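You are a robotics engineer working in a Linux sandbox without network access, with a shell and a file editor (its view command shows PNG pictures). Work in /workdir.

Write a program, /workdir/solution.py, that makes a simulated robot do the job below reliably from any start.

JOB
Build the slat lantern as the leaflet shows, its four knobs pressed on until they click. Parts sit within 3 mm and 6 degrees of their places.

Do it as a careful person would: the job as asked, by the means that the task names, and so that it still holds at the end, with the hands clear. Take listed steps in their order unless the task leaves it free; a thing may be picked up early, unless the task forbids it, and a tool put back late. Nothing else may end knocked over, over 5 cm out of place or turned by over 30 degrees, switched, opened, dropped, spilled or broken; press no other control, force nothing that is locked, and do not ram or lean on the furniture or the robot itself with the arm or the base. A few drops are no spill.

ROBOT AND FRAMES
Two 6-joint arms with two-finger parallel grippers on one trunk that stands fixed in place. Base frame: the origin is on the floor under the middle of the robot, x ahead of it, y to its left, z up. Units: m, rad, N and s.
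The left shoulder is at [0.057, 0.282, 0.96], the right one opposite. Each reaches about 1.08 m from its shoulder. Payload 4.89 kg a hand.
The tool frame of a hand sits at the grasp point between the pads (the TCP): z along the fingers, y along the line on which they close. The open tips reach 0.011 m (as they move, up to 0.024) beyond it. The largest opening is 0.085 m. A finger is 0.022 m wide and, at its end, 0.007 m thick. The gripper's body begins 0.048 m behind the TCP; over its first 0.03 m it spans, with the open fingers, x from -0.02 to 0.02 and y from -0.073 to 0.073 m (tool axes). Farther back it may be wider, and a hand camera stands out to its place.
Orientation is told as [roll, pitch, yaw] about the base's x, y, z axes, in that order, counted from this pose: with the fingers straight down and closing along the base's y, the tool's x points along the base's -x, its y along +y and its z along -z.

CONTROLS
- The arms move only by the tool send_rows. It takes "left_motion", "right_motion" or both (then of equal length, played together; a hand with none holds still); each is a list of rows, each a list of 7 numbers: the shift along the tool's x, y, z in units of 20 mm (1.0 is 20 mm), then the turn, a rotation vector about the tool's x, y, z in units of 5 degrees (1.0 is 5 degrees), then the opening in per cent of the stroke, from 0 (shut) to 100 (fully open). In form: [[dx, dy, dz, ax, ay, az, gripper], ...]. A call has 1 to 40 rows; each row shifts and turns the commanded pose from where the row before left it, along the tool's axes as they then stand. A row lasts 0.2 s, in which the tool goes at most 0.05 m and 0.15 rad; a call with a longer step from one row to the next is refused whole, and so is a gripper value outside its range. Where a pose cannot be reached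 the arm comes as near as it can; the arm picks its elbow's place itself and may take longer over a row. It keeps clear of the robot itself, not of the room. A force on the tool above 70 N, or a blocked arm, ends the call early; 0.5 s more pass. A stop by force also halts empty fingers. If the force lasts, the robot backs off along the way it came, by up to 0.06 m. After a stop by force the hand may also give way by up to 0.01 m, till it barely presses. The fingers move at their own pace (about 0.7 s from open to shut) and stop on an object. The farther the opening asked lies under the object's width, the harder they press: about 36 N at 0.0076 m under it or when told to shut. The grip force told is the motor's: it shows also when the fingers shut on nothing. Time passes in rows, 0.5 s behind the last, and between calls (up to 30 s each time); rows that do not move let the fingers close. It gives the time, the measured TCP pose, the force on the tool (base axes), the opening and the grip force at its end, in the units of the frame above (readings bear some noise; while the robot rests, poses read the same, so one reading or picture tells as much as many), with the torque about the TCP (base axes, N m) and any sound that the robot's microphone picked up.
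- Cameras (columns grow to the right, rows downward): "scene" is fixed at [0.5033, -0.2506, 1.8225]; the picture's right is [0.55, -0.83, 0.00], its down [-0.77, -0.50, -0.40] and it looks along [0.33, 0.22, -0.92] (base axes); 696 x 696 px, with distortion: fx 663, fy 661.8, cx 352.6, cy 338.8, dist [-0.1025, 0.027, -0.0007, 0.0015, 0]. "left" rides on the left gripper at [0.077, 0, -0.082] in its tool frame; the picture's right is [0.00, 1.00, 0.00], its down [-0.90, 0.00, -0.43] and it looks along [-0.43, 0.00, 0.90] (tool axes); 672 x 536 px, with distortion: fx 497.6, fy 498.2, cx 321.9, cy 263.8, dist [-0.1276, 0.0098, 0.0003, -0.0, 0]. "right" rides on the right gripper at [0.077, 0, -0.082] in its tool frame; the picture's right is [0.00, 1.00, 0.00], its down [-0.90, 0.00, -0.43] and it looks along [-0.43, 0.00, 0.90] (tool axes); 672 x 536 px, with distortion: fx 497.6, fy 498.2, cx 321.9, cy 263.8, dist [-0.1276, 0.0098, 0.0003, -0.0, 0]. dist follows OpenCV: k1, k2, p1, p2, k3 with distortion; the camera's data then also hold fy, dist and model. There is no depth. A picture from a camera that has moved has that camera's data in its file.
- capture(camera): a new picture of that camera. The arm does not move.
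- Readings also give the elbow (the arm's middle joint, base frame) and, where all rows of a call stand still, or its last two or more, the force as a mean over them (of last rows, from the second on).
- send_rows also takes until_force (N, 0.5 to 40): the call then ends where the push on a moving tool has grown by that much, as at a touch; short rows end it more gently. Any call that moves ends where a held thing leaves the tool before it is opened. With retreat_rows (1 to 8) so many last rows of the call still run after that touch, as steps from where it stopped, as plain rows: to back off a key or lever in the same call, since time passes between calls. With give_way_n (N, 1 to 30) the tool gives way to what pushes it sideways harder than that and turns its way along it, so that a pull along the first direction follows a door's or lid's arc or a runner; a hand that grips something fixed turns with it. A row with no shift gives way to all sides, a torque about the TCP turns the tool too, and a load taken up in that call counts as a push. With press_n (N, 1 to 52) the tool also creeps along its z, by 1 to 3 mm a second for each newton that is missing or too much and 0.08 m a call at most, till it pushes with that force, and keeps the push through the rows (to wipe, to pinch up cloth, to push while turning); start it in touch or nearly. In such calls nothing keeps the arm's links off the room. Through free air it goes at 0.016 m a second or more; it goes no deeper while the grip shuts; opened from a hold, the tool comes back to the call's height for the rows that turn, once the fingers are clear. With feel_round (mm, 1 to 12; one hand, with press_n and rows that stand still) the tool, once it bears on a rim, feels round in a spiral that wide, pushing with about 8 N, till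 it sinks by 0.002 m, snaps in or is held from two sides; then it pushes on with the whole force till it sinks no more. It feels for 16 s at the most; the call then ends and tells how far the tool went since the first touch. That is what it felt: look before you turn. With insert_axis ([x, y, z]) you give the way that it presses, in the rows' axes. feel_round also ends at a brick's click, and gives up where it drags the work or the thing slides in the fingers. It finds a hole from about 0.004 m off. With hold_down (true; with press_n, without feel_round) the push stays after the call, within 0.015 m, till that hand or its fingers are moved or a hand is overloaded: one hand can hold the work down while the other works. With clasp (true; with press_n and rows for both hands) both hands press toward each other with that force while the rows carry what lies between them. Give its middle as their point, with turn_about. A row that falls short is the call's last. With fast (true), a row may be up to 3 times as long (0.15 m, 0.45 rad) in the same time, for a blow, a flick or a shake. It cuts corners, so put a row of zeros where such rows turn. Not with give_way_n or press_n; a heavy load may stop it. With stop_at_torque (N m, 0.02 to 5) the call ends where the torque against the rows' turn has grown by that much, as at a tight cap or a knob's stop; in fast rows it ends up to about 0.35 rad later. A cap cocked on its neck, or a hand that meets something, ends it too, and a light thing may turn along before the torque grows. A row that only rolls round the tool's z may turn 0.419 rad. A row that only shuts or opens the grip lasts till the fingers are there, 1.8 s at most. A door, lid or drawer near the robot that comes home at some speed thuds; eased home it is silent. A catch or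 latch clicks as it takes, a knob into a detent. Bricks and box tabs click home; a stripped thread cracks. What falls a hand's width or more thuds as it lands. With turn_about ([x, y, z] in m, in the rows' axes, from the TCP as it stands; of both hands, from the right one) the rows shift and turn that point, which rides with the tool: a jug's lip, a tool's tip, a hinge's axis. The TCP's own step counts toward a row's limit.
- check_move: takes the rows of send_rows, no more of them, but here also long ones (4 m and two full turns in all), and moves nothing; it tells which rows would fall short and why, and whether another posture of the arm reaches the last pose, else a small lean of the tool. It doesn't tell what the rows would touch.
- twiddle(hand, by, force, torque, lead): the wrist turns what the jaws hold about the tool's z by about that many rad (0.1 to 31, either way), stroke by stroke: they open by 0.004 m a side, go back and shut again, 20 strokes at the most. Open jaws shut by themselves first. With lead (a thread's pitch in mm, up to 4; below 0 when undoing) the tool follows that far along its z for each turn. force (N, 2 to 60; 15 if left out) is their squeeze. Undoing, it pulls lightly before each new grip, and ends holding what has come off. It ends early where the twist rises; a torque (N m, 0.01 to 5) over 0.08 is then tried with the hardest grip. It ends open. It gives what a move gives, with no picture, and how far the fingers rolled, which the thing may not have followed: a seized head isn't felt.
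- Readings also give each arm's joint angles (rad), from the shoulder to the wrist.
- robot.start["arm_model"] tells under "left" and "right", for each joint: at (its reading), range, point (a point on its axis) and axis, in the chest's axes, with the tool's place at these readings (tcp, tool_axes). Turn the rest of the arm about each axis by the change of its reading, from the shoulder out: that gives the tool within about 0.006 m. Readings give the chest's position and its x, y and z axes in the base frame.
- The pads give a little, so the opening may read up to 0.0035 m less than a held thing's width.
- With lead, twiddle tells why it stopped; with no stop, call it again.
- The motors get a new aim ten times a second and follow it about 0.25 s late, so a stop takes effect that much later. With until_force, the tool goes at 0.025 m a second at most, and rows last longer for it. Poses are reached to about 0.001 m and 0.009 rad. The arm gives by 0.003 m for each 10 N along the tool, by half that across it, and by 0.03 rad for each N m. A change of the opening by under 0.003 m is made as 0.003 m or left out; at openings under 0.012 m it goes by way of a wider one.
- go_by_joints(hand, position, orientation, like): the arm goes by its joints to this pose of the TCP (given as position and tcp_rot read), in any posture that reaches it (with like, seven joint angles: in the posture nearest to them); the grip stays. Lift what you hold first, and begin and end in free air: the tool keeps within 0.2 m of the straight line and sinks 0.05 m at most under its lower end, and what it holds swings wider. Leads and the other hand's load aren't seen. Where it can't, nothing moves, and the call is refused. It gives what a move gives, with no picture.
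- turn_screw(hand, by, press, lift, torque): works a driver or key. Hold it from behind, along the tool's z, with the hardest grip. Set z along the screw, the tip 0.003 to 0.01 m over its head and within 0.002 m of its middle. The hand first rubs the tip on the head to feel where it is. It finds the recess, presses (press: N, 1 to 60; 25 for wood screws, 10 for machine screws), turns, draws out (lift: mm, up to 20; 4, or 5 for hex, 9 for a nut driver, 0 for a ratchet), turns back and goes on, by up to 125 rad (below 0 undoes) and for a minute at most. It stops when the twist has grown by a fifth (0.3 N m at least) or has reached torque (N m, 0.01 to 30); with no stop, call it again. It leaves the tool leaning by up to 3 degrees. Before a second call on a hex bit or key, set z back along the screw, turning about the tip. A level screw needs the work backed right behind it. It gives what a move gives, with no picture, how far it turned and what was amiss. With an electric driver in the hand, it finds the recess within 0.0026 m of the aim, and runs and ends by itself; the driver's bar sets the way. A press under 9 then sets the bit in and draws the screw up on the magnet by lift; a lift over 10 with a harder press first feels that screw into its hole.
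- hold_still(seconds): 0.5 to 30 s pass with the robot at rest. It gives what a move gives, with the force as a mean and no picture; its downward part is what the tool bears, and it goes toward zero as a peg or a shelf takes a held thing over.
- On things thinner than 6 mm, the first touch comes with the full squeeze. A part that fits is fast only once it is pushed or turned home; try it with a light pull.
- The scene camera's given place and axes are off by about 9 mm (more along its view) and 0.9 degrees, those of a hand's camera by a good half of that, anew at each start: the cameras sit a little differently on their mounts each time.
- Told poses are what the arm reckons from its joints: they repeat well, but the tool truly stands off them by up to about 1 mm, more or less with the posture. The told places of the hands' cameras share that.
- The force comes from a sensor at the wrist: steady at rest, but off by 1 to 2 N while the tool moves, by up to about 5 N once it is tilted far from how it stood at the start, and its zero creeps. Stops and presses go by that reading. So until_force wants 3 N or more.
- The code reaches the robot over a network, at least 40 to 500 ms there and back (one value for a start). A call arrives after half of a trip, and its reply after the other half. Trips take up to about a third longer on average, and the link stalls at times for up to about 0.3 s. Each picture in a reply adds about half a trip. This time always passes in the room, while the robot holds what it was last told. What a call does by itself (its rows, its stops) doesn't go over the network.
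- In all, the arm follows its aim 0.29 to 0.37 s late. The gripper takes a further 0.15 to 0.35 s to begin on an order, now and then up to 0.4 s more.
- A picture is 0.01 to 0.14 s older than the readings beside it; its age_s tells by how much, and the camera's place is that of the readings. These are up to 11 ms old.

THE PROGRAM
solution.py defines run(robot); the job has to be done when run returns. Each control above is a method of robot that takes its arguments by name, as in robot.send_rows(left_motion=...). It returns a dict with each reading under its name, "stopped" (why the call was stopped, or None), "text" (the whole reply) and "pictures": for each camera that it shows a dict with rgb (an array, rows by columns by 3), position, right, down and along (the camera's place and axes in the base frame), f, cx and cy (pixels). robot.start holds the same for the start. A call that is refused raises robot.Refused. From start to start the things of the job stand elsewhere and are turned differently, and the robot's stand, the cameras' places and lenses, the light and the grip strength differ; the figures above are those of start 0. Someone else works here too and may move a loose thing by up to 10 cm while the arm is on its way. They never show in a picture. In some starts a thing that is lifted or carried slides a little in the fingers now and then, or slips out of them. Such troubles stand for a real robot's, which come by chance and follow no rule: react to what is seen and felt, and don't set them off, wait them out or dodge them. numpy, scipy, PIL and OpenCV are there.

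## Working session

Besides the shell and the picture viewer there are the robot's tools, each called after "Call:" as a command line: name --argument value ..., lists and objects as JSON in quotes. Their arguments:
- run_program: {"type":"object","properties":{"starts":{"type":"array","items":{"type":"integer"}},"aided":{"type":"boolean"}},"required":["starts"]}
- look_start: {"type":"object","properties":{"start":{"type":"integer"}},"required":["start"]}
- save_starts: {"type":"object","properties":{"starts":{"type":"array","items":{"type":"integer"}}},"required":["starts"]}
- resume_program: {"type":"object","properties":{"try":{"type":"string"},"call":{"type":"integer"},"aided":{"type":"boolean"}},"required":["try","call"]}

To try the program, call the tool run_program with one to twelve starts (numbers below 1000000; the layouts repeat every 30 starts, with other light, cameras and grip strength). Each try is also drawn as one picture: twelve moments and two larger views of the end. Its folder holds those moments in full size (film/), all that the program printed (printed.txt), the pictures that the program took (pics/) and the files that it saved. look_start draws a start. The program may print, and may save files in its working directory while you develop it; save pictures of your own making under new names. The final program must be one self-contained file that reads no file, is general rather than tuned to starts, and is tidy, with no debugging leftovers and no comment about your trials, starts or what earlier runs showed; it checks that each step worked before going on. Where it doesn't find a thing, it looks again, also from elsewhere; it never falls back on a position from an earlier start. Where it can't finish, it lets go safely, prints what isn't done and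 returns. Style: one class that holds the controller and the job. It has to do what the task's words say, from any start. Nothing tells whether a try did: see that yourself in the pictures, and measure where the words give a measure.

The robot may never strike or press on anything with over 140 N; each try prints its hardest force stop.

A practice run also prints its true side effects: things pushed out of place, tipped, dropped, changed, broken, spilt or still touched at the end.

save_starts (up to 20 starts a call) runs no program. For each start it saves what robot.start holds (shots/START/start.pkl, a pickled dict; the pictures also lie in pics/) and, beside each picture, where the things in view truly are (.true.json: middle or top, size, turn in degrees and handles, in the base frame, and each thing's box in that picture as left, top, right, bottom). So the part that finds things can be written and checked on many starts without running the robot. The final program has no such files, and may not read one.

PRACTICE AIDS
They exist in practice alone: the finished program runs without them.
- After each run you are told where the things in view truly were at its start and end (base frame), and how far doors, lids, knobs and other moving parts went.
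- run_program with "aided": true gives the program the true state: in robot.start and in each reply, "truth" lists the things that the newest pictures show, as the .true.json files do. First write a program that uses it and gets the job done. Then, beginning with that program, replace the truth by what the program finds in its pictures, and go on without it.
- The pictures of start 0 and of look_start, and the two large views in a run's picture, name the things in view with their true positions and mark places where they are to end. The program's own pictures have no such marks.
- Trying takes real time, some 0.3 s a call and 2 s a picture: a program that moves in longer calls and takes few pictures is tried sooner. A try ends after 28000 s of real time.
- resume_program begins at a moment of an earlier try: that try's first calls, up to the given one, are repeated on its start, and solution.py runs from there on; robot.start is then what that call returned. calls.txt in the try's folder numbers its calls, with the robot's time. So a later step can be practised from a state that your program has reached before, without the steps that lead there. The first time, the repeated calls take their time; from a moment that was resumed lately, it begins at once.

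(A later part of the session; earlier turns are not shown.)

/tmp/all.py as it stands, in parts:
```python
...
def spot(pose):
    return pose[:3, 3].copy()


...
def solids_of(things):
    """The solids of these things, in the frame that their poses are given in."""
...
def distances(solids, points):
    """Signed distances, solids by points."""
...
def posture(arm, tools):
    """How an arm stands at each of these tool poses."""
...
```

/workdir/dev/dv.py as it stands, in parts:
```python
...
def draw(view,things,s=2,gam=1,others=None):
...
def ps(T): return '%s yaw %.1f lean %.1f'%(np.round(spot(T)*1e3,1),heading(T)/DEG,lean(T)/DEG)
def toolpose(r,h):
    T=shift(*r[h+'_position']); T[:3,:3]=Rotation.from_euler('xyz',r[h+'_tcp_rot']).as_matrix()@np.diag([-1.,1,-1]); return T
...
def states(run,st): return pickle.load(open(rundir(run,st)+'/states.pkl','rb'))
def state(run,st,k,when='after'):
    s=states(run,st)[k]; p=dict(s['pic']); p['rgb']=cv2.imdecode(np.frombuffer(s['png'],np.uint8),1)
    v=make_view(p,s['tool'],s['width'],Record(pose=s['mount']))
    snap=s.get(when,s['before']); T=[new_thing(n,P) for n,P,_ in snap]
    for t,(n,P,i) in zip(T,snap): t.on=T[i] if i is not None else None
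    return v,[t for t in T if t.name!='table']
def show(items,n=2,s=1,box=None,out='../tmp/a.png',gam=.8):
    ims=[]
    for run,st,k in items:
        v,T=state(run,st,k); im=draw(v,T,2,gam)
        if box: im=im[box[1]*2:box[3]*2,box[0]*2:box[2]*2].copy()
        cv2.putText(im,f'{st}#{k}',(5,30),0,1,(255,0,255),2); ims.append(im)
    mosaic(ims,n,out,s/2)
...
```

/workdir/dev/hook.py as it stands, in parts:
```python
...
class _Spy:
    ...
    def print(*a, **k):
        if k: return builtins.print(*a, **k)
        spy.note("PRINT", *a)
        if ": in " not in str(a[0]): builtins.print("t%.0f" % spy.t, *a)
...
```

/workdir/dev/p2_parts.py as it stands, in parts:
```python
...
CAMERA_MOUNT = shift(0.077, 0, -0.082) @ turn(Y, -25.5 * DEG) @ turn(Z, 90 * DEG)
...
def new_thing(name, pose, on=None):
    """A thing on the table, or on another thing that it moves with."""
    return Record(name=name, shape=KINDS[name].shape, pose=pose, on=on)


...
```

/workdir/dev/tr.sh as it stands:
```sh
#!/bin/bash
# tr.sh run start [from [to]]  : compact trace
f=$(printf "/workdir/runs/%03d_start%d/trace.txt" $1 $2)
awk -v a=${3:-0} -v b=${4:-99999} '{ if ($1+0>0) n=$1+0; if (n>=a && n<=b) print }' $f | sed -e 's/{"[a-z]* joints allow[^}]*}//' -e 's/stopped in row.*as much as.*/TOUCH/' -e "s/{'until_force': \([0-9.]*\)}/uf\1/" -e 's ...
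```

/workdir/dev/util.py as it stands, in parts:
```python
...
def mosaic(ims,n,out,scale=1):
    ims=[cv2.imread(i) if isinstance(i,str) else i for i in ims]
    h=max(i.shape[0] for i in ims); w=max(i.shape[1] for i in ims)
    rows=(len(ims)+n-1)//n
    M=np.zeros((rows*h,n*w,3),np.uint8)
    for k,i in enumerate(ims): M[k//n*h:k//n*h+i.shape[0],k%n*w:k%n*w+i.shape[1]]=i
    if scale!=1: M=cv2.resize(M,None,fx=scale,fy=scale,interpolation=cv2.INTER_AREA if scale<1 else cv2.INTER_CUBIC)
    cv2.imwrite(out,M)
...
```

```bash
cd /workdir/dev; cat > t40.py <<'E'
from dv import *
ims=[]
for k in (136,137,138,139):
    v,T=state(18,86,k,'before')
    im=draw(v,[t for t in T if t.name=='frame'],2,.8,T); cv2.putText(im,f'#{k}',(5,30),0,1,(255,0,255),2); ims.append(im)
mosaic(ims,2,'../tmp/a.png',.55)
E
python t40.py; cat > t41.py <<'E'
from dv import *
import glob
arm=Record(side=-1,shoulder=np.array([.06,-.42,.96]))
for d in ('018_start84','017_start12','016_start12','016_start15'):
    M=pickle.load(open(f'../runs/{d}/moves.pkl','rb'))
    S=pickle.load(open(f'../runs/{d}/states.pkl','rb'))
    for k,stack,h,t,kw,r in M:
        if r['stopped'] and 'blocked' in r['stopped']:
            T=toolpose(r,h)
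            P=posture(arm,np.array([T])); print(d,k,h,r['stopped'][30:90],'p',np.round(spot(T),3),'z',np.round(T[:3,2],2),'x',np.round(T[:3,0],2),'elbow',r['right_elbow'],np.round(P.centres[0,0],3).tolist())
            print('   end,bend,wrist',np.round(P.centres[0,[8,10,12]],3).tolist(),'cam',np.round(spot(T@CAMERA_MOUNT),3), 'joints',r['right_joint angles'], r['chest position'] if 'chest position' in r else '')
            s=[s for s in S if s['n']<k][-1]
            things=[new_thing(n,p) for n,p,o in s['before']]
            for t in things:
                dd=distances(solids_of([t]),P.centres[0]).min(0)-P.radii
                if dd.min()<.08: print('    ',t.name,np.round(dd.min(),3),dd.argmin(), ps(t.pose))
E
python t41.py
```

```text
018_start84 636 right : the arm was blocked (forearm on something outside); the co p [ 0.91 -0.56  0.98] z [ 0.31  0.45 -0.84] x [-0.55 -0.63 -0.54] elbow [0.346, -0.5601, 1.241] [0.343, -0.566, 1.242]
   end,bend,wrist [[0.686, -0.744, 1.178], [0.748, -0.625, 1.178], [0.836, -0.67, 1.186]] cam [ 0.84 -0.65  1.01] joints [-0.478, 0.848, 0.0, 0.885, 1.815, 0.997, -1.323] [-0.0002, 0.0008, 0.96]
     table -0.029 8 [609.9 -30.3 740. ] yaw 0.1 lean 0.0
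018_start84 644 right : the arm was blocked (forearm on something outside); the co p [ 0.91 -0.56  0.98] z [ 0.31  0.45 -0.84] x [-0.56 -0.63 -0.54] elbow [0.345, -0.5599, 1.242] [0.342, -0.566, 1.243]
   end,bend,wrist [[0.685, -0.744, 1.178], [0.747, -0.625, 1.178], [0.835, -0.671, 1.186]] cam [ 0.84 -0.65  1.01] joints [-0.478, 0.845, 0.0, 0.892, 1.817, 0.997, -1.323] [-0.0, 0.0005, 0.96]
     table -0.029 8 [609.9 -30.3 740. ] yaw 0.1 lean 0.0
018_start84 659 right : the arm was blocked (forearm on something outside); the co p [ 0.91 -0.56  0.98] z [ 0.31  0.45 -0.84] x [-0.55 -0.63 -0.55] elbow [0.345, -0.56, 1.2429] [0.342, -0.566, 1.243]
   end,bend,wrist [[0.685, -0.744, 1.178], [0.747, -0.625, 1.178], [0.835, -0.671, 1.187]] cam [ 0.84 -0.65  1.01] joints [-0.478, 0.843, 0.0, 0.895, 1.822, 0.995, -1.323] [-0.0, 0.0007, 0.96]
     table -0.029 8 [609.9 -30.3 740. ] yaw 0.1 lean 0.0
018_start84 674 right : the arm was blocked (forearm on something outside); the co p [ 0.91 -0.55  0.98] z [ 0.31  0.45 -0.84] x [-0.55 -0.63 -0.55] elbow [0.3451, -0.555, 1.2451] [0.342, -0.561, 1.245]
   end,bend,wrist [[0.686, -0.734, 1.175], [0.746, -0.615, 1.175], [0.835, -0.659, 1.184]] cam [ 0.84 -0.64  1.01] joints [-0.464, 0.834, 0.0, 0.915, 1.84, 0.997, -1.307] [0.0002, -0.0001, 0.96]
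     table -0.019 8 [609.9 -30.3 740. ] yaw 0.1 lean 0.0Traceback (most recent call last):
  File "/workdir/dev/t41.py", line 6, in <module>
    S=pickle.load(open(f'../runs/{d}/states.pkl','rb'))
                  ~~~~^^^^^^^^^^^^^^^^^^^^^^^^^^^^^^^^
FileNotFoundError: [Errno 2] No such file or directory: '../runs/017_start12/states.pkl'
```

View /workdir/tmp/a.png

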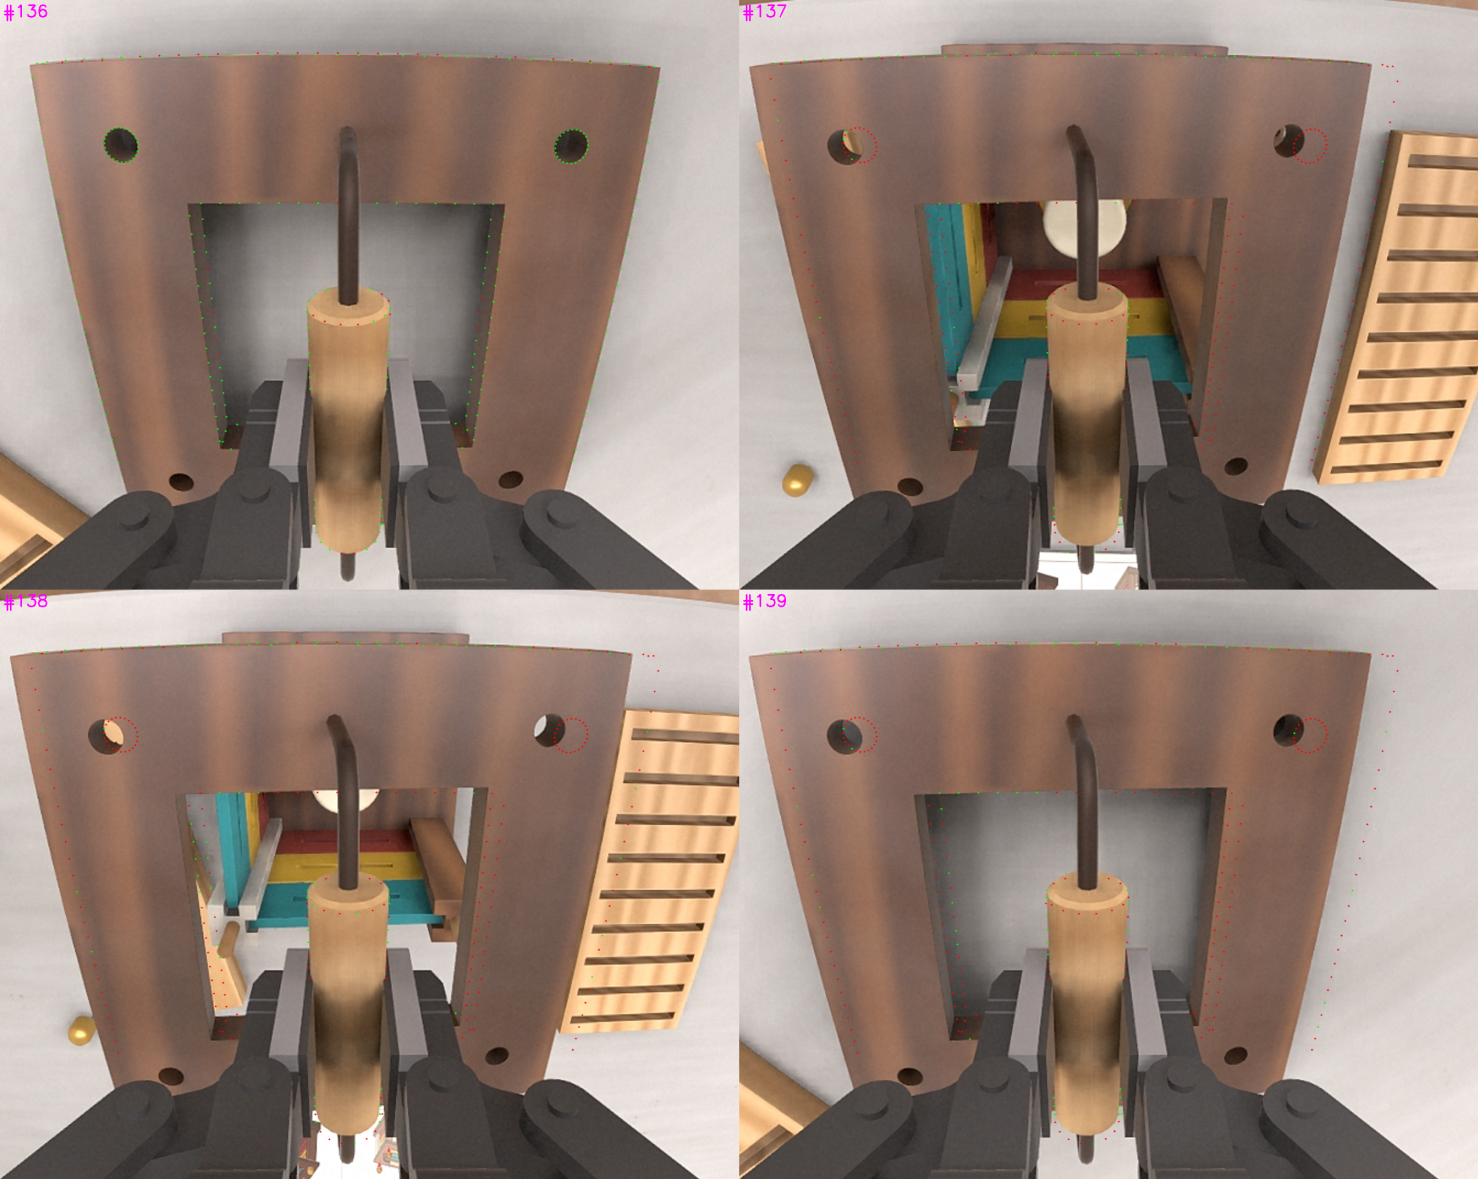

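```bash
cd /workdir/dev; W=150 ./tr.sh 18 79 300 540 | grep -v "LOOK\|refit \(base\|post rack\|knob\|frame\)\|overview\|peer/travel" | sed -e 's/install\/bring\///' | head -120
```

```text
 refit slat rack d [0.14,0.05,0.01] [-0.02,0.06,0.03] sup 0.97/423
 refit teal slat d [-0.0,0.01,0.06] [-0.06,-0.02,-0.03] sup 0.99/97
301 t474 L bring_nearer/slide/shove/reach_for r4 p [764.3,219.4,836.8] F [-0.5,0.0,0.2] w 18.2 
302 t476 L bring_nearer/slide/shove/reach_for r5 uf6.0 p [764.5,220.1,817.7] F [-0.4,0.3,0.4] w 18.2 
 refit slat rack d [0.15,-0.09,-0.07] [-0.01,0.0,-0.02] sup 0.94/336
 refit teal slat d [-0.04,0.07,-0.04] [0.06,0.05,0.0] sup 0.98/123
304 t478 L bring_nearer/slide/shove/reach_for r7 uf6.0 p [764.8,219.3,792.6] F [-0.8,0.3,-0.1] w 18.2 
 refit slat rack d [-0.08,-0.19,0.2] [-0.04,0.02,0.01] sup 0.86/273
 refit teal slat d [-0.03,0.05,0.03] [0.03,0.02,-0.04] sup 0.95/103
306 t479 L bring_nearer/slide/shove/reach_for r2 p [763.9,219.2,792.7] F [-0.6,-0.4,0.2] w 18.2 
307 t481 L bring_nearer/slide/shove/shut_on/set_opening r1 p [763.9,219.2,792.7] F [-0.6,-0.5,0.3] w 5.9 
308 t484 L bring_nearer/slide/shove r14 uf25 p [703.1,220.1,793.2] F [0.2,0.2,0.0] w 5.9 
309 t485 L bring_nearer/slide/shove r2 p [703.1,220.1,793.1] F [0.1,0.4,-0.1] w 5.9 
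310 t487 L bring_nearer/slide/shove/set_opening r1 p [703.1,220.0,793.2] F [-0.2,0.4,-0.1] w 18.2 
311 t489 L bring_nearer/slide/shove/back_off r7 p [703.8,220.0,864.1] F [-0.5,-0.2,0.2] w 18.2 
 refit slat rack d [-0.96,-0.4,0.01] [0.03,-0.07,0.0] sup 0.81/641
 TAKE yellow slat left w6 tilt 0->0 the left grooves cost 0.6
314 t496 L take/take/reach_for/travel r13 p [920.4,224.0,862.8] F [-1.3,0.3,-0.1] w 18.2 
 refit slat rack d [0.33,0.12,-0.2] [0.01,0.01,0.03] sup 0.98/383
 refit yellow slat d [0.14,0.05,-0.02] [0.06,-0.06,-0.04] sup 1.00/97
316 t497 L take/take/reach_for r4 p [921.0,224.1,837.4] F [-1.1,0.2,0.3] w 18.2 
317 t499 L take/take/reach_for r6 uf6.0 p [920.8,224.3,817.5] F [-0.2,0.2,0.4] w 18.2 
 refit slat rack d [-0.35,-0.06,-0.15] [-0.03,-0.04,-0.01] sup 0.99/280
 refit yellow slat d [-0.0,0.05,0.08] [-0.09,-0.01,0.01] sup 0.98/123
319 t502 L take/take/reach_for r7 uf6.0 p [921.3,224.4,791.6] F [-0.9,-0.1,0.6] w 18.2 
 refit slat rack d [0.24,0.26,0.1] [-0.01,0.01,-0.05] sup 0.86/190
 refit yellow slat d [-0.02,0.06,0.03] [0.03,0.04,-0.03] sup 0.92/101
321 t503 L take/take/reach_for r2 p [921.3,224.3,792.8] F [-0.2,-0.5,0.3] w 18.2 
322 t504 L take/take/shut_on/set_opening r1 p [921.3,224.2,792.8] F [-0.3,-0.3,0.0] w 5.9 
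323 t506 L take/take r5 p [921.2,224.1,815.1] F [-0.5,0.1,-0.1] w 5.9 
 fit_load yellow slat d [0.3,-0.39,0.11] [-0.22,0.06,-0.05] sup 0.93/31
325 t508 L put/travel r25 p [891.1,209.6,991.4] F [-0.2,0.5,0.0] w 0.0 stopped in row 8 (left hand): the held thing left the tool; the commanded pose 
 TEXT 't: 508.4\nleft_position: [0.8911,0.2096,0.9914]\nleft_tcp_rot: [-0.002,-0.005,-1.452]\nleft_contact_force: [-0.2,0.5,0.0]\nleft_wrist_torque: [
326 t510 L put/travel/let_go/set_opening r1 p [890.9,209.4,991.7] F [-1.0,0.9,0.1] w 18.2 
327 t512 L put/travel/let_go/back_off r7 p [875.9,211.1,1061.4] F [-0.4,0.2,-0.1] w 18.2 
PRINT the yellow slat has slipped out of the fingers
PRINT looking for the yellow slat
 FOUND yellow slat ([907.2,216.8,758.7],'z',[-1.0,-0.01,0.0],'x',[0.01,-1.0,0.0]) 0.93/31
334 t527 L put_right/nudge/travel r8 p [886.7,150.1,818.6] F [-0.1,0.1,-0.3] w 0.0 
335 t530 L put_right/nudge r13 uf4.0 p [887.3,149.7,784.1] F [-0.2,-0.8,0.0] w 0.0 
336 t533 L put_right/nudge r12 uf8.0 p [886.4,192.4,785.2] F [-0.4,-1.6,2.4] w 0.0 
337 t535 L put_right/nudge r7 p [886.2,192.5,854.4] F [-0.2,-0.7,-1.2] w 0.0 
 refit slat rack d [-0.71,-0.35,0.57] [-0.05,-0.02,-0.04] sup 0.88/2048
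PRINT looking for the yellow slat
 FOUND yellow slat ([867.4,248.2,758.6],'z',[1.0,0.02,-0.0],'x',[-0.02,1.0,0.0]) 0.99/134
 TAKE yellow slat left w39 tilt 0->0 a spare place cost 1.3
354 t573 L put_right/carry/take/take/reach_for/travel r21 p [886.5,282.6,850.2] F [-0.2,-0.5,0.5] w 50.2 
 refit yellow slat d [-0.1,-0.2,-0.92] [-0.01,0.01,-0.02] sup 0.88/135
356 t575 L put_right/carry/take/take/reach_for r4 p [885.9,282.3,824.7] F [-0.8,-0.4,0.9] w 50.2 
357 t577 L put_right/carry/take/take/reach_for r6 uf6.0 p [886.3,282.4,804.2] F [-0.7,-0.4,0.4] w 50.2 
 refit yellow slat d [0.03,-0.38,0.09] [0.01,-0.0,0.15] sup 0.76/133
359 t579 L put_right/carry/take/take/reach_for r6 uf6.0 p [886.9,281.6,778.8] F [-0.3,0.1,0.3] w 50.2 
 refit yellow slat d [0.02,-0.0,-0.1] [-0.01,-0.0,0.01] sup 0.85/102
361 t580 L put_right/carry/take/take/reach_for r2 p [886.4,282.2,780.0] F [-0.7,-0.4,-0.2] w 50.2 
362 t582 L put_right/carry/take/take/shut_on/set_opening r1 p [886.4,282.2,780.0] F [-0.6,-0.5,0.1] w 38.9 
363 t584 L put_right/carry/take/take r5 p [886.6,282.1,801.6] F [-0.6,-0.5,-0.3] w 38.9 
 fit_load yellow slat d [-0.14,0.05,3.88] [-4.44,0.23,-0.22] sup 0.60/40 0.89/39
365 t588 L put_right/carry/put/travel r28 p [748.7,420.4,850.5] F [-1.3,0.1,0.0] w 0.0 stopped in row 14 (left hand): the held thing lef
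 TEXT 't: 587.8\nleft_position: [0.7487,0.4204,0.8505]\nleft_tcp_rot: [-0.039,0.023,-0.25]\nleft_contact_force: [-1.3,0.1,0.0]\nleft_wrist_torque: [-0
366 t589 L put_right/carry/put/travel/let_go/set_opening r1 p [748.8,420.3,850.4] F [-1.6,-0.1,0.1] w 50.2 
367 t591 L put_right/carry/put/travel/let_go/back_off r7 p [750.7,422.0,920.8] F [0.0,-0.3,0.1] w 50.2 
PRINT the yellow slat has slipped out of the fingers
PRINT looking for the yellow slat
 FOUND yellow slat ([813.4,391.8,754.2],'z',[-0.55,-0.84,-0.0],'x',[0.84,-0.55,-0.0]) 0.89/39
374 t607 L put_right/nudge/travel r10 p [821.6,405.3,813.4] F [-0.7,0.1,0.2] w 0.0 
375 t611 L put_right/nudge r13 uf4.0 p [822.6,406.1,778.8] F [-0.8,0.1,0.6] w 0.0 
376 t614 L put_right/nudge r12 uf8.0 p [798.5,368.6,778.3] F [-0.7,-0.2,-0.4] w 0.0 
377 t616 L put_right/nudge r7 p [798.2,368.3,848.6] F [-0.7,-0.2,-0.5] w 0.0 
 refit slat rack d [0.27,0.05,0.32] [0.05,-0.01,0.03] sup 0.91/2054
PRINT looking for the yellow slat
 FOUND yellow slat None 1.00/134
 FOUND yellow slat ([791.0,359.0,750.2],'z',[-0.51,-0.85,0.11],'x',[0.86,-0.51,0.08]) 1.00/134
403 t667 R put_right/nudge/travel/travel r7 p [539.9,-360.1,1119.4] F [-0.4,-0.1,0.1] w 85.1 
404 t670 L put_right/nudge/travel r14 p [779.9,341.7,814.3] F [-1.3,0.1,0.0] w 0.0 
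405 t674 L put_right/nudge r15 uf4.0 p [781.1,342.5,780.5] F [-0.5,-0.1,1.2] w 0.0 TOUCH {'TOUCH
406 t677 L put_right/nudge r12 {'press_n': 4.0} p [745.3,343.0,772.9] F [-0.2,-1.2,1.6] w 0.0 
 TEXT 't: 676.8\nleft_position: [0.7453,0.343,0.7729]\nleft_tcp_rot: [-0.002,-0.002,-1.045]\nleft_contact_force: [-0.2,-1.2,1.6]\nleft_wrist_torque: [
407 t679 L put_right/nudge r7 p [745.0,343.5,843.3] F [-0.4,-0.4,-0.2] w 0.0 
 refit slat rack d [0.37,-0.04,-0.41] [-0.03,-0.03,-0.01] sup 0.87/2051
PRINT looking for the yellow slat
 FOUND yellow slat ([790.3,359.1,751.8],'z',[-0.51,-0.86,-0.0],'x',[0.86,-0.51,0.0]) 0.97/134
 TAKE yellow slat left w39 tilt 40->50 its rack cost 2.5
424 t714 L put_right/carry/take/take/reach_for/travel r16 p [716.0,380.2,825.8] F [0.5,-0.5,0.8] w 54.1 
 refit yellow slat d [-0.71,0.02,-0.02] [0.0,-0.0,0.49] sup 0.52/116 0.53/116
426 t716 L put_right/carry/take/take/reach_for r4 p [729.9,371.2,806.4] F [0.5,-0.3,0.7] w 54.1 
427 t717 L put_right/carry/take/take/reach_for r5 uf6.0 p [739.7,365.4,792.2] F [0.6,0.0,1.2] w 54.1 
 refit yellow slat d [0.39,0.08,-0.03] [0.0,0.0,0.2] sup 0.56/99 0.46/98
429 t720 L put_right/carry/take/take/reach_for r7 uf6.0 p [754.4,357.0,771.3] F [0.7,-0.1,1.1] w 54.1 
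 refit yellow slat d [0.0,0.0,-0.0] [0.0,0.0,0.0] sup 0.45/98 0.40/100
431 t722 L put_right/carry/take/take/reach_for r7 p [754.5,357.2,841.8] F [1.0,0.0,0.7] w 54.1 
PRINT looking for the yellow slat
 FOUND yellow slat ([790.1,359.1,751.3],'z',[-0.51,-0.86,-0.0],'x',[0.86,-0.51,0.0]) 0.66/394
 TAKE yellow slat left w39 tilt 40->50 its rack cost 2.5
438 t742 L put_right/carry/take/take/reach_for/travel r16 p [715.9,379.9,825.6] F [0.7,0.2,1.2] w 54.1 
 refit yellow slat d [-0.55,0.12,-0.02] [0.0,-0.0,0.37] sup 0.52/115 0.51/115
440 t744 L put_right/carry/take/take/reach_for r4 p [729.3,371.4,806.1] F [0.8,-0.1,1.5] w 54.1 
441 t746 L put_right/carry/take/take/reach_for r5 uf6.0 p [739.9,365.3,791.3] F [0.8,-0.4,1.2] w 54.1 
 refit yellow slat d [0.54,-0.12,0.02] [0.0,0.0,0.19] sup 0.55/98 0.45/98
443 t748 L put_right/carry/take/take/reach_for r7 uf6.0 p [754.6,356.5,771.9] F [0.6,-0.4,1.1] w 54.1 
 refit yellow slat d [0.0,-0.0,-0.0] [0.0,0.0,0.0] sup 0.44/98 0.43/100
445 t750 L put_right/carry/take/take/reach_for r7 p [754.7,356.5,841.6] F [1.3,-0.2,0.4] w 54.1 
PRINT looking for the yellow slat
 FOUND yellow slat ([770.6,325.5,753.3],'z',[0.5,0.86,0.0],'x',[-0.86,0.5,-0.0]) 0.67/397
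 TAKE yellow slat left w39 tilt 40->50 its rack cost 2.2
452 t771 L put_right/carry/take/take/reach_for/travel r16 p [715.7,379.5,827.2] F [0.8,-0.6,0.5] w 54.1 
 refit yellow slat d [-0.61,0.21,-0.05] [0.0,0.0,0.1] sup 0.55/115 0.55/116
454 t773 L put_right/carry/take/take/reach_for r4 p [729.4,372.0,808.4] F [0.4,-0.4,1.0] w 54.1 
455 t775 L put_right/carry/take/take/reach_for r6 uf6.0 p [740.7,365.5,793.2] F [0.5,0.0,0.9] w 54.1 
 refit yellow slat d [0.55,-0.48,0.13] [-0.0,-0.0,0.27] sup 0.59/99 0.47/98
457 t777 L put_right/carry/take/take/reach_for r7 uf6.0 p [754.9,357.2,774.1] F [0.9,0.0,0.5] w 54.1 
 refit yellow slat d [0.0,-0.0,0.0] [0.0,0.0,0.0] sup 0.49/98 0.47/100
459 t780 L put_right/carry/take/take/reach_for r7 p [754.4,357.2,844.0] F [0.7,-0.5,0.4] w 54.1 
PRINT looking for the yellow slat
 FOUND yellow slat ([790.0,359.0,754.5],'z',[-0.5,-0.86,0.0],'x',[0.86,-0.5,0.0]) 0.65/468
 TAKE yellow slat left w39 tilt 40->50 its rack cost 2.0
466 t801 L put_right/carry/take/take/reach_for/travel r16 p [715.3,379.1,828.6] F [1.0,-0.4,0.7] w 54.1 
 refit yellow slat d [-0.57,0.05,-0.03] [0.0,-0.0,0.12] sup 0.55/115 0.51/116
468 t803 L put_right/carry/take/take/reach_for r4 p [729.8,371.4,809.5] F [0.8,-0.7,0.8] w 54.1 
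469 t804 L put_right/carry/take/take/reach_for r5 uf6.0 p [739.7,365.2,793.9] F [0.3,-0.3,1.1] w 54.1 
 refit yellow slat d [0.5,-0.48,-0.03] [0.0,0.0,0.11] sup 0.58/99 0.52/98
```

```bash
cd /workdir/dev; cat p4_search.py
```

```text
# ---------------------------------------------------------------- finding things

# Middle and spread of log(red / green), log(blue / green) and log(green), against the table's grey.
PAINTS = {
    "grey": ((0, 0, -0.1), (0.012, 0.012, 0.11)),
    "paper": ((0.005, -0.005, 0.38), (0.02, 0.02, 0.07)),
    "white": ((0.03, -0.045, 0.1), (0.012, 0.012, 0.17)),
    "wax": ((0.04, -0.13, 0.2), (0.02, 0.025, 0.13)),
    "walnut": ((0.32, -0.23, -0.8), (0.05, 0.07, 0.22)),
    "beech": ((0.24, -0.33, -0.2), (0.03, 0.05, 0.17)),
    "brass": ((0.33, -0.85, -0.35), (0.08, 0.17, 0.3)),
    "red": ((0.8, -0.11, -1.0), (0.11, 0.06, 0.35)),
    "yellow": ((0.24, -0.95, -0.3), (0.05, 0.15, 0.3)),
    "teal": ((-0.8, 0.05, -0.45), (0.17, 0.05, 0.35)),
}


def paints_of(view):
    """For each paint, how much each pixel looks like it (0 to 1)."""
    if view.paints is None:
        tone = np.log(cv2.GaussianBlur(view.rgb, (0, 0), 1.0) + 8)
        tone[..., ::2] -= tone[..., 1:2]
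        tone = tone[..., (0, 2, 1)]
        pixels = pixels_of(view, np.array(list(itertools.product(np.arange(0.68, 0.97, 0.01), np.arange(-0.6, 0.6, 0.01), [TABLE_TOP]))))
        for patch in (tone[tuple(pixels[in_picture(view, pixels, 2), ::-1].T.astype(int))], tone[::8, ::8].reshape(-1, 3)):
            patch = patch[((patch > (-0.35, -0.17, 4.5)) & (patch < (0.19, 0.35, np.inf))).all(1)]
            if len(patch) > 40:
                tone = tone - np.median(patch, 0)
                break
        brightest = np.inf, np.inf, max(tone[..., 2].max(), 0.15)
        paints = {paint: (1 / (1 + (norm((tone - np.minimum(middle, brightest)) / spread) / 2.8) ** 8)).astype(np.float32)
                  for paint, (middle, spread) in PAINTS.items()}
        view.paints = {**paints, "any post": paints["white"] + paints["walnut"], "any slat": sum(paints[paint] for paint in LAYERS)}
    return view.paints


def focused(view, part):
    """A view of a held part. It stresses the level edges, which move if the part slips, and a slat's own paint."""
    heed = cv2.dilate(paints_of(view)[part.shape.paints[0]], np.ones((7, 7), np.uint8)) if "slat" in part.name else view.heed
    return Record(**{**vars(view), "heed": heed, "edges": view.edges * heed[..., None] ** 2, "upright_weight": 0.15})


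def unexplained(view, known):
    """The pixels that show neither the fingers nor a thing that is known already."""
    paints = paints_of(view)
    free = np.ones(view.rgb.shape[:2], np.float32)
    for thing in [view.gripper, *known]:
        cover = np.zeros(free.shape, np.uint8)
        for pose, half in zip(thing.shape.solids.pose, thing.shape.solids.half):
            corners = apply(inv(camera_of(view)) @ thing.pose @ pose, np.array(list(itertools.product(*np.outer(half, (-1, 0, 1))))))
            corners = corners[corners[:, 2] > 0.6 * norm(corners)]
            if len(corners) > 2:
                cv2.fillConvexPoly(cover, cv2.convexHull(project(view, corners).astype(np.int32)), 1)
        own = set(thing.shape.paints) - {None}
        if own and "paper" not in own:
            cover *= sum(paints[paint] for paint in own) > 0.2
        free *= 1 - cv2.dilate(cover, np.ones((5, 5), np.uint8))
    return free


def likeness(thing, views, others):
    """The share of a thing's visible bulk that shows its paint, and the share that is visible."""
    points = apply(thing.pose, thing.shape.balls[:, :3])
    hits = seen = 0
    for view in views:
        pixels = pixels_of(view, points)
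        ok = in_picture(view, pixels, 2)
        ok[ok] = ~hidden(solids_of([t for t in [view.gripper, *others] if t is not thing]), spot(camera_of(view)), points[ok], MM)
        for paint in set(thing.shape.paints) - {None}:
            mine = ok & (thing.shape.ball_paints == paint)
            if mine.any():
                hits += sample(paints_of(view)[paint], pixels[None, mine]).sum()
                seen += mine.sum()
    return hits / max(seen, 1), seen / len(points)


def guesses(form, rests, views, known, floor, region):
    """Poses on a level floor at which the colours that are not yet explained suit a shape."""
    size = norm(np.ptp(form.balls[:, :3], axis=0)) / 2 + form.balls[:, 3].max()
    cell = np.clip(size / 18, 3 * MM, 8 * MM)
    pad = int((size * 2 + 0.03) / cell)
    xs, ys = (np.arange(lo - pad * cell, hi + pad * cell, cell) for lo, hi in zip(*region))
    free = [unexplained(view, known) for view in views]

    @functools.cache
    def evidence(paint, level, inside):
        points = np.dstack([*np.meshgrid(xs, ys, indexing="ij"), np.full((len(xs), len(ys)), floor + level * 2 * cell)])
        total = 0
        for view, mask in zip(views, free):
            pixels, paints = pixels_of(view, points), paints_of(view)
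            field = paints[paint] - 0.7 * paints["grey"] if inside else -0.5 * paints[paint]
            total = total + sample(field * mask, pixels) * in_picture(view, pixels, 1)
        return total.astype(np.float32)

    found = []
    for rest, first, last in rests:
        painted = np.flatnonzero(form.ball_paints != "None")
        painted = np.random.default_rng(0).permutation(painted)[:100]
        points = apply(rest, form.balls[painted, :3])
        ring = np.array(list(itertools.product(*[np.linspace(-size - 0.02, size + 0.02, 31)] * 2, [0])))
        apart = distances(solids_of([Record(shape=form, pose=rest)]), ring + 6 * MM * Z).min(0)
        ring = ring[(apart > 6 * MM) & (apart < 8 * MM + size / 8)]
        ring = ring[::max(1, len(ring) // 30)]
        probes = [(p, str(paint), True, 1 / len(points)) for p, paint in zip(points, form.ball_paints[painted])]
        probes += [(p, form.paints[0], False, 1 / len(ring)) for p in ring]
        yaws = np.linspace(first, last, max(1, int((last - first) * DEG * size / cell / 2)), endpoint=False) * DEG
        for half in np.array_split(yaws, 2 if last - first > 180 else 1):
            scores = np.zeros((len(half), len(xs) - 2 * pad, len(ys) - 2 * pad), np.float32)
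            for score, yaw in zip(scores, half):
                for point, paint, inside, weight in probes:
                    i, j = pad + np.round(apply(turn(Z, yaw), point)[:2] / cell).astype(int)
                    score += np.float32(weight) * evidence(paint, round(point[2] / cell / 2), inside)[i:i + score.shape[0], j:j + score.shape[1]]
            for _ in range(4):
                k, i, j = np.unravel_index(scores.argmax(), scores.shape)
                found.append((scores[k, i, j], shift(xs[i + pad], ys[j + pad], floor) @ turn(Z, half[k]) @ rest))
                near = int(min(0.6 * size, 0.02) / cell) + 2
                scores[:, max(0, i - near):i + near, max(0, j - near):j + near] = -1
    found.sort(key=lambda entry: -entry[0])
    return [pose for score, pose in found if score > max(0.1, 0.6 * found[0][0])][:12]


def settle(thing, views, others, spread, rough=True):
    """Fits one thing to the views and gives the share of its edges that they bear out."""
    spread = np.array(spread, float)
    if thing.name in ROUND and not fallen(thing):
        spread[5] = 0
    for share in (1, 0.4) if rough else ():
        align(job_for(thing, views, spread * share * (1, 1, 0, 0, 0, 1)), others)
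    job, = fit([job_for(thing, views, spread)], others)
    return job.support if job.seen > 15 else 0


def settle_turned(thing, views, others, spread):
    """As settle, for a post or the frame: each is nearly the same after a quarter turn about its axis."""
    options = [Record(**{**vars(thing), "pose": thing.pose @ turn(Z, k * 90 * DEG)}) for k in range(2 if thing.name == "frame" else 4)]
    supports = [settle(option, views, others, spread, rough=False) for option in options]
    thing.pose = options[int(np.argmax(supports))].pose
    return max(supports)


def frame_paper(leaflet, views):
    """Moves the leaflet to where it has paper just within its rim and none just beyond."""
    rim = leaflet.shape.edges[::2]
    outward = rim[:, :3] - rim[:, :3].mean(0)
    outward = unit(outward - (outward * rim[:, 3:6]).sum(1, keepdims=True) * rim[:, 3:6])
    free = [unexplained(view, []) for view in views]
    for scale in (1, 0.3):
        steps = np.linspace(-scale, scale, 15)
        poses = np.array([shift(0.05 * x, 0.07 * y) @ leaflet.pose @ turn(Z, 10 * DEG * a) for x in steps for y in steps for a in steps])
        score = 0
        for view, mask in zip(views, free):
            inner, outer = (pixels_of(view, apply(poses, rim[:, :3] + side * 8 * MM * scale * outward)) for side in (-1, 1))
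            seen = in_picture(view, inner, 1) * in_picture(view, outer, 1) * sample(mask, inner) * sample(mask, outer)
            score = score + ((sample(paints_of(view)["paper"], inner) - sample(paints_of(view)["paper"], outer)) * seen).sum(1)
        leaflet.pose = poses[score.argmax()]


def blanks_in(name, pose):
    """Stand-ins for all that a rack holds at first; other things hold nothing."""
    blank, places = STOCK.get(name, (None, []))
    return [new_thing(blank, pose @ place) for place in places]


def find(name, views, known, region, floor=TABLE_TOP, form=None, rests=None):
    """The best match for a kind of thing that rests on a level floor within a region, or None."""
    form = form or merged([new_thing(name, UPRIGHT), *blanks_in(name, UPRIGHT)])
    best, merit = None, 0
    for pose in guesses(form, rests or KINDS[name].rests, views, known, floor, region):
        thing = Record(name=name, shape=form, pose=pose)
        if name == "leaflet":
            frame_paper(thing, views)
        support = settle(thing, views, known, (12, 12, 0.5, 0, 0, 9), rough=name != "leaflet")
        if name == "frame":
            support = settle_turned(thing, views, known, (2, 2, 0.5, 0, 0, 2))
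        like, _ = likeness(thing, views, known)
        overlap = -(distances(solids_of(known), apply(thing.pose, form.balls[:, :3])) - form.balls[:, 3]).min(initial=1)
        if support > 0.5 and like > 0.35 and overlap < 4 * MM and support * (1 + like) > merit:
            best, merit = new_thing(name, thing.pose), support * (1 + like)
    return best


def tumbled(name, views, known, region):
    """Poses, turned any way, in which a post or slat fills the patches of its paint; they are bred from random ones."""
    form, random = KINDS[name].shape, np.random.default_rng(0)
    body = form.balls[form.ball_paints == form.paints[0]]
    lo, hi = (body[:, :3] - body[:, 3:]).min(0), (body[:, :3] + body[:, 3:]).max(0)
    half = (hi - lo) / 2
    probes = np.array(list(itertools.product(*[np.linspace(-0.9 * h, 0.9 * h, 2 + int(h / 0.012)) for h in half])))
    masks = [paints_of(view)[form.paints[0]] * unexplained(view, known) for view in views]
    fields = [cv2.GaussianBlur(mask - 0.5 * paints_of(view)["grey"], (0, 0), 1.5) for view, mask in zip(views, masks)]

    def evidence(points):
        pixels = [pixels_of(view, points) for view in views]
        return sum(sample(field, p) * in_picture(view, p, 1) for view, field, p in zip(views, fields, pixels))

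    cells = np.stack(np.meshgrid(*[np.arange(*span, 0.007) for span in (*zip(*region), (TABLE_TOP + 0.003, TABLE_TOP + 0.15))]), -1)
    weights = np.maximum(evidence(cells.reshape(len(cells), -1, 3)).ravel().astype(float), 0.01) ** 8
    seeds = random.choice(cells.reshape(-1, 3), 3000, p=weights / weights.sum())
    rays = []
    for view, mask in zip(views, masks):
        pixels = np.argwhere(mask > 0.6)[:, ::-1].astype(np.float32)
        for u, v in cv2.undistortPoints(random.choice(pixels, 40)[:, None], np.array(
                [[view.focal[0], 0, view.centre[0]], [0, view.focal[1], view.centre[1]], Z]), np.array(view.dist))[:, 0] if len(pixels) > 50 else ():
            rays.append([spot(camera_of(view)), camera_of(view)[:3, :3] @ (u, v, 1)])
    eyes, ways = np.array(rays).reshape(-1, 2, 3).transpose(1, 0, 2)
    for _ in range(3 if rays else 0):
        middles, turns = seeds + random.normal(0, 0.012, seeds.shape), Rotation.random(len(seeds), random)
        for scale in np.geomspace(1, 0.06, 14):
            axes = turns.as_matrix()
            points = middles[:, None] + probes @ axes.transpose(0, 2, 1)
            start, way = (eyes - middles[:, None]) @ axes, ways @ axes
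            a, b = (-half - MM - start) / way, (half + MM - start) / way
            covered = (np.minimum(a, b).max(-1) < np.maximum(a, b).min(-1)).mean(1)
            score = evidence(points).mean(1) / len(views) + covered - 50 * np.maximum(TABLE_TOP - points[..., 2].min(1), 0)
            best = np.argsort(-score)[np.arange(2000) % 100]
            fresh = scale * (np.arange(2000) >= 100)[:, None]
            middles = middles[best] + fresh * random.normal(0, 0.008, (2000, 3))
            turns = Rotation.from_rotvec(fresh * random.normal(0, 0.25, (2000, 3))) * turns[best]
        yield screw(np.r_[middles[0], turns[0].as_rotvec()]) @ shift(*-(lo + hi) / 2)


def laid_flat(pose):
    """The level pose closest to that of a slat that lies nearly flat."""
    return shift(*apply(pose, SLAT_HEIGHT / 2 * Z) - 2.85 * MM * Z) @ turn(Z, heading(pose)) @ LYING["slat"]


def find_anyhow(part, views, known, region, hints):
    """The pose of a part that may have fallen, or None. The hints are poses to try first."""
    def room(pose):
        balls = carried_balls(pose, part.shape)
        return min(gap(solids_of(known), balls[:, :3], balls[:, 3]), (balls[:, 2] - balls[:, 3]).min() - TABLE_TOP)

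    def candidates():
        yield from hints
        for rest in KINDS[part.name].rests:
            found = find(part.name, views, known, region, rests=[rest])
            yield from [found.pose] if found else []
        for pose in tumbled(part.name, views, known, region) if family(part) in ("post", "slat") else ():
            if family(part) == "slat":
                yield from [laid_flat(pose)] if abs(pose[2, 1]) > 0.8 and room(laid_flat(pose)) > -2.5 * MM else []
                yield pose if pose[2, 2] > 0 else flipped(part, pose)
            else:
                yield from [way @ turn(Z, k * 90 * DEG) for way in (pose, flipped(part, pose)) for k in range(4)]

    best, merit = None, 0.55
    for count, pose in enumerate(candidates()):
        trial = new_thing(part.name, pose)
        for share in (1, 0.4):
            align(job_for(trial, views, share * np.array([3, 3, 3, 0, 0, 0]), shift(*apply(pose, part.shape.balls[:, :3]).mean(0))), known)
        flat = KINDS[part.name].rests or abs(pose[2, 1]) > 0.9999
        tipping = 0.2 if flat else 4
        support = settle(trial, views, known, (3, 3, 3, tipping, tipping, 4), rough=False) + 0.05 * bool(flat)
        if support > merit and room(trial.pose) < 6 * MM and likeness(trial, views, known)[0] > 0.25:
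            best, merit = trial.pose, support
        if merit > 0.85 and not fallen(Record(pose=best)) and count <= len(hints):
            break
    return best


def top_of(table):
    """The region of the table's top on which things may lie."""
    return spot(table.pose)[:2] + (0.01, -0.68), spot(table.pose)[:2] + (0.62, 0.68)


def find_table(views):
    """The table is the grey area; its near edge and its left end place it."""
    xs, ys = np.arange(0.45, 0.95, 0.005), np.arange(-0.4, 0.95, 0.005)
    points = np.dstack([*np.meshgrid(xs, ys, indexing="ij"), np.full((len(xs), len(ys)), TABLE_TOP)])
    grey = 0
    for view in views:
        pixels, paints = pixels_of(view, points), paints_of(view)
        field = paints["grey"] + paints["paper"] - 0.4
        grey = grey + sample(field * unexplained(view, []), pixels) * in_picture(view, pixels, 1)
    covered = grey[::-1].cumsum(0)[::-1].cumsum(1)
    i, j = np.unravel_index(covered.argmax(), covered.shape)
    table = new_thing("table", shift(xs[i], ys[j] - 0.698, TABLE_TOP))
    return table if settle(table, views, [], (15, 25, 0, 0, 0, 3)) > 0.4 else None


def stock_of(rack, views, known):
    """The posts or slats that stand in a rack, told apart by their colours."""
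    blanks = blanks_in(rack.name, rack.pose)
    stock = []
    for blank in blanks:
        others = known + [b for b in blanks if b is not blank]
        names = ("corner post", "door post") if rack.name == "post rack" else [f"{paint} slat" for paint in LAYERS]
        options = [new_thing(name, blank.pose, rack) for name in names]
        likes = [likeness(option, views, others)[0] for option in options]
        if max(likes) > 0.35:
            stock.append(options[int(np.argmax(likes))])
    return stock


def notches(post, view, others):
    """For each side of a post's top, how much darker its middle is than its flanks; NaN where that is hidden."""
    spots = np.array([(x, y, POST_TOP / MM + 0.3) for y in (-7.5, -6, -2, -1, 0, 1, 2, 6, 7.5) for x in (7.5, 8.7, 10)]) * MM
    middle = np.abs(spots[:, 1]) < 3 * MM
    blockers = solids_of([post, view.gripper, *others])
    depths = np.full(4, np.nan)
    for side in range(4):
        points = apply(post.pose @ turn(Z, side * 90 * DEG), spots)
        pixels = pixels_of(view, points)
        ok = in_picture(view, pixels, 2) & ~hidden(blockers, spot(camera_of(view)), points + 0.5 * MM * Z, 0.5 * MM)
        tone = np.log(sample(view.rgb, pixels[None])[0].sum(1) + 10)
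        if (ok & middle).sum() > 5 and (ok & ~middle).sum() > 3:
            depths[side] = np.median(tone[ok & ~middle]) - np.median(tone[ok & middle])
    return depths


def turn_by_grooves(post, views, others):
    """Turns a post in quarter turns till its grooves lie where the views show notches. Tells whether that is clear."""
    evidence = sum(np.nan_to_num(np.clip(notches(post, view, others), 0, 0.5) - 0.2) for view in views)
    scores = evidence + (post.name == "corner post") * np.roll(evidence, -1)
    post.pose = post.pose @ turn(Z, scores.argmax() * 90 * DEG)
    return np.ptp(np.sort(scores)[-2:]) > 0.15
```

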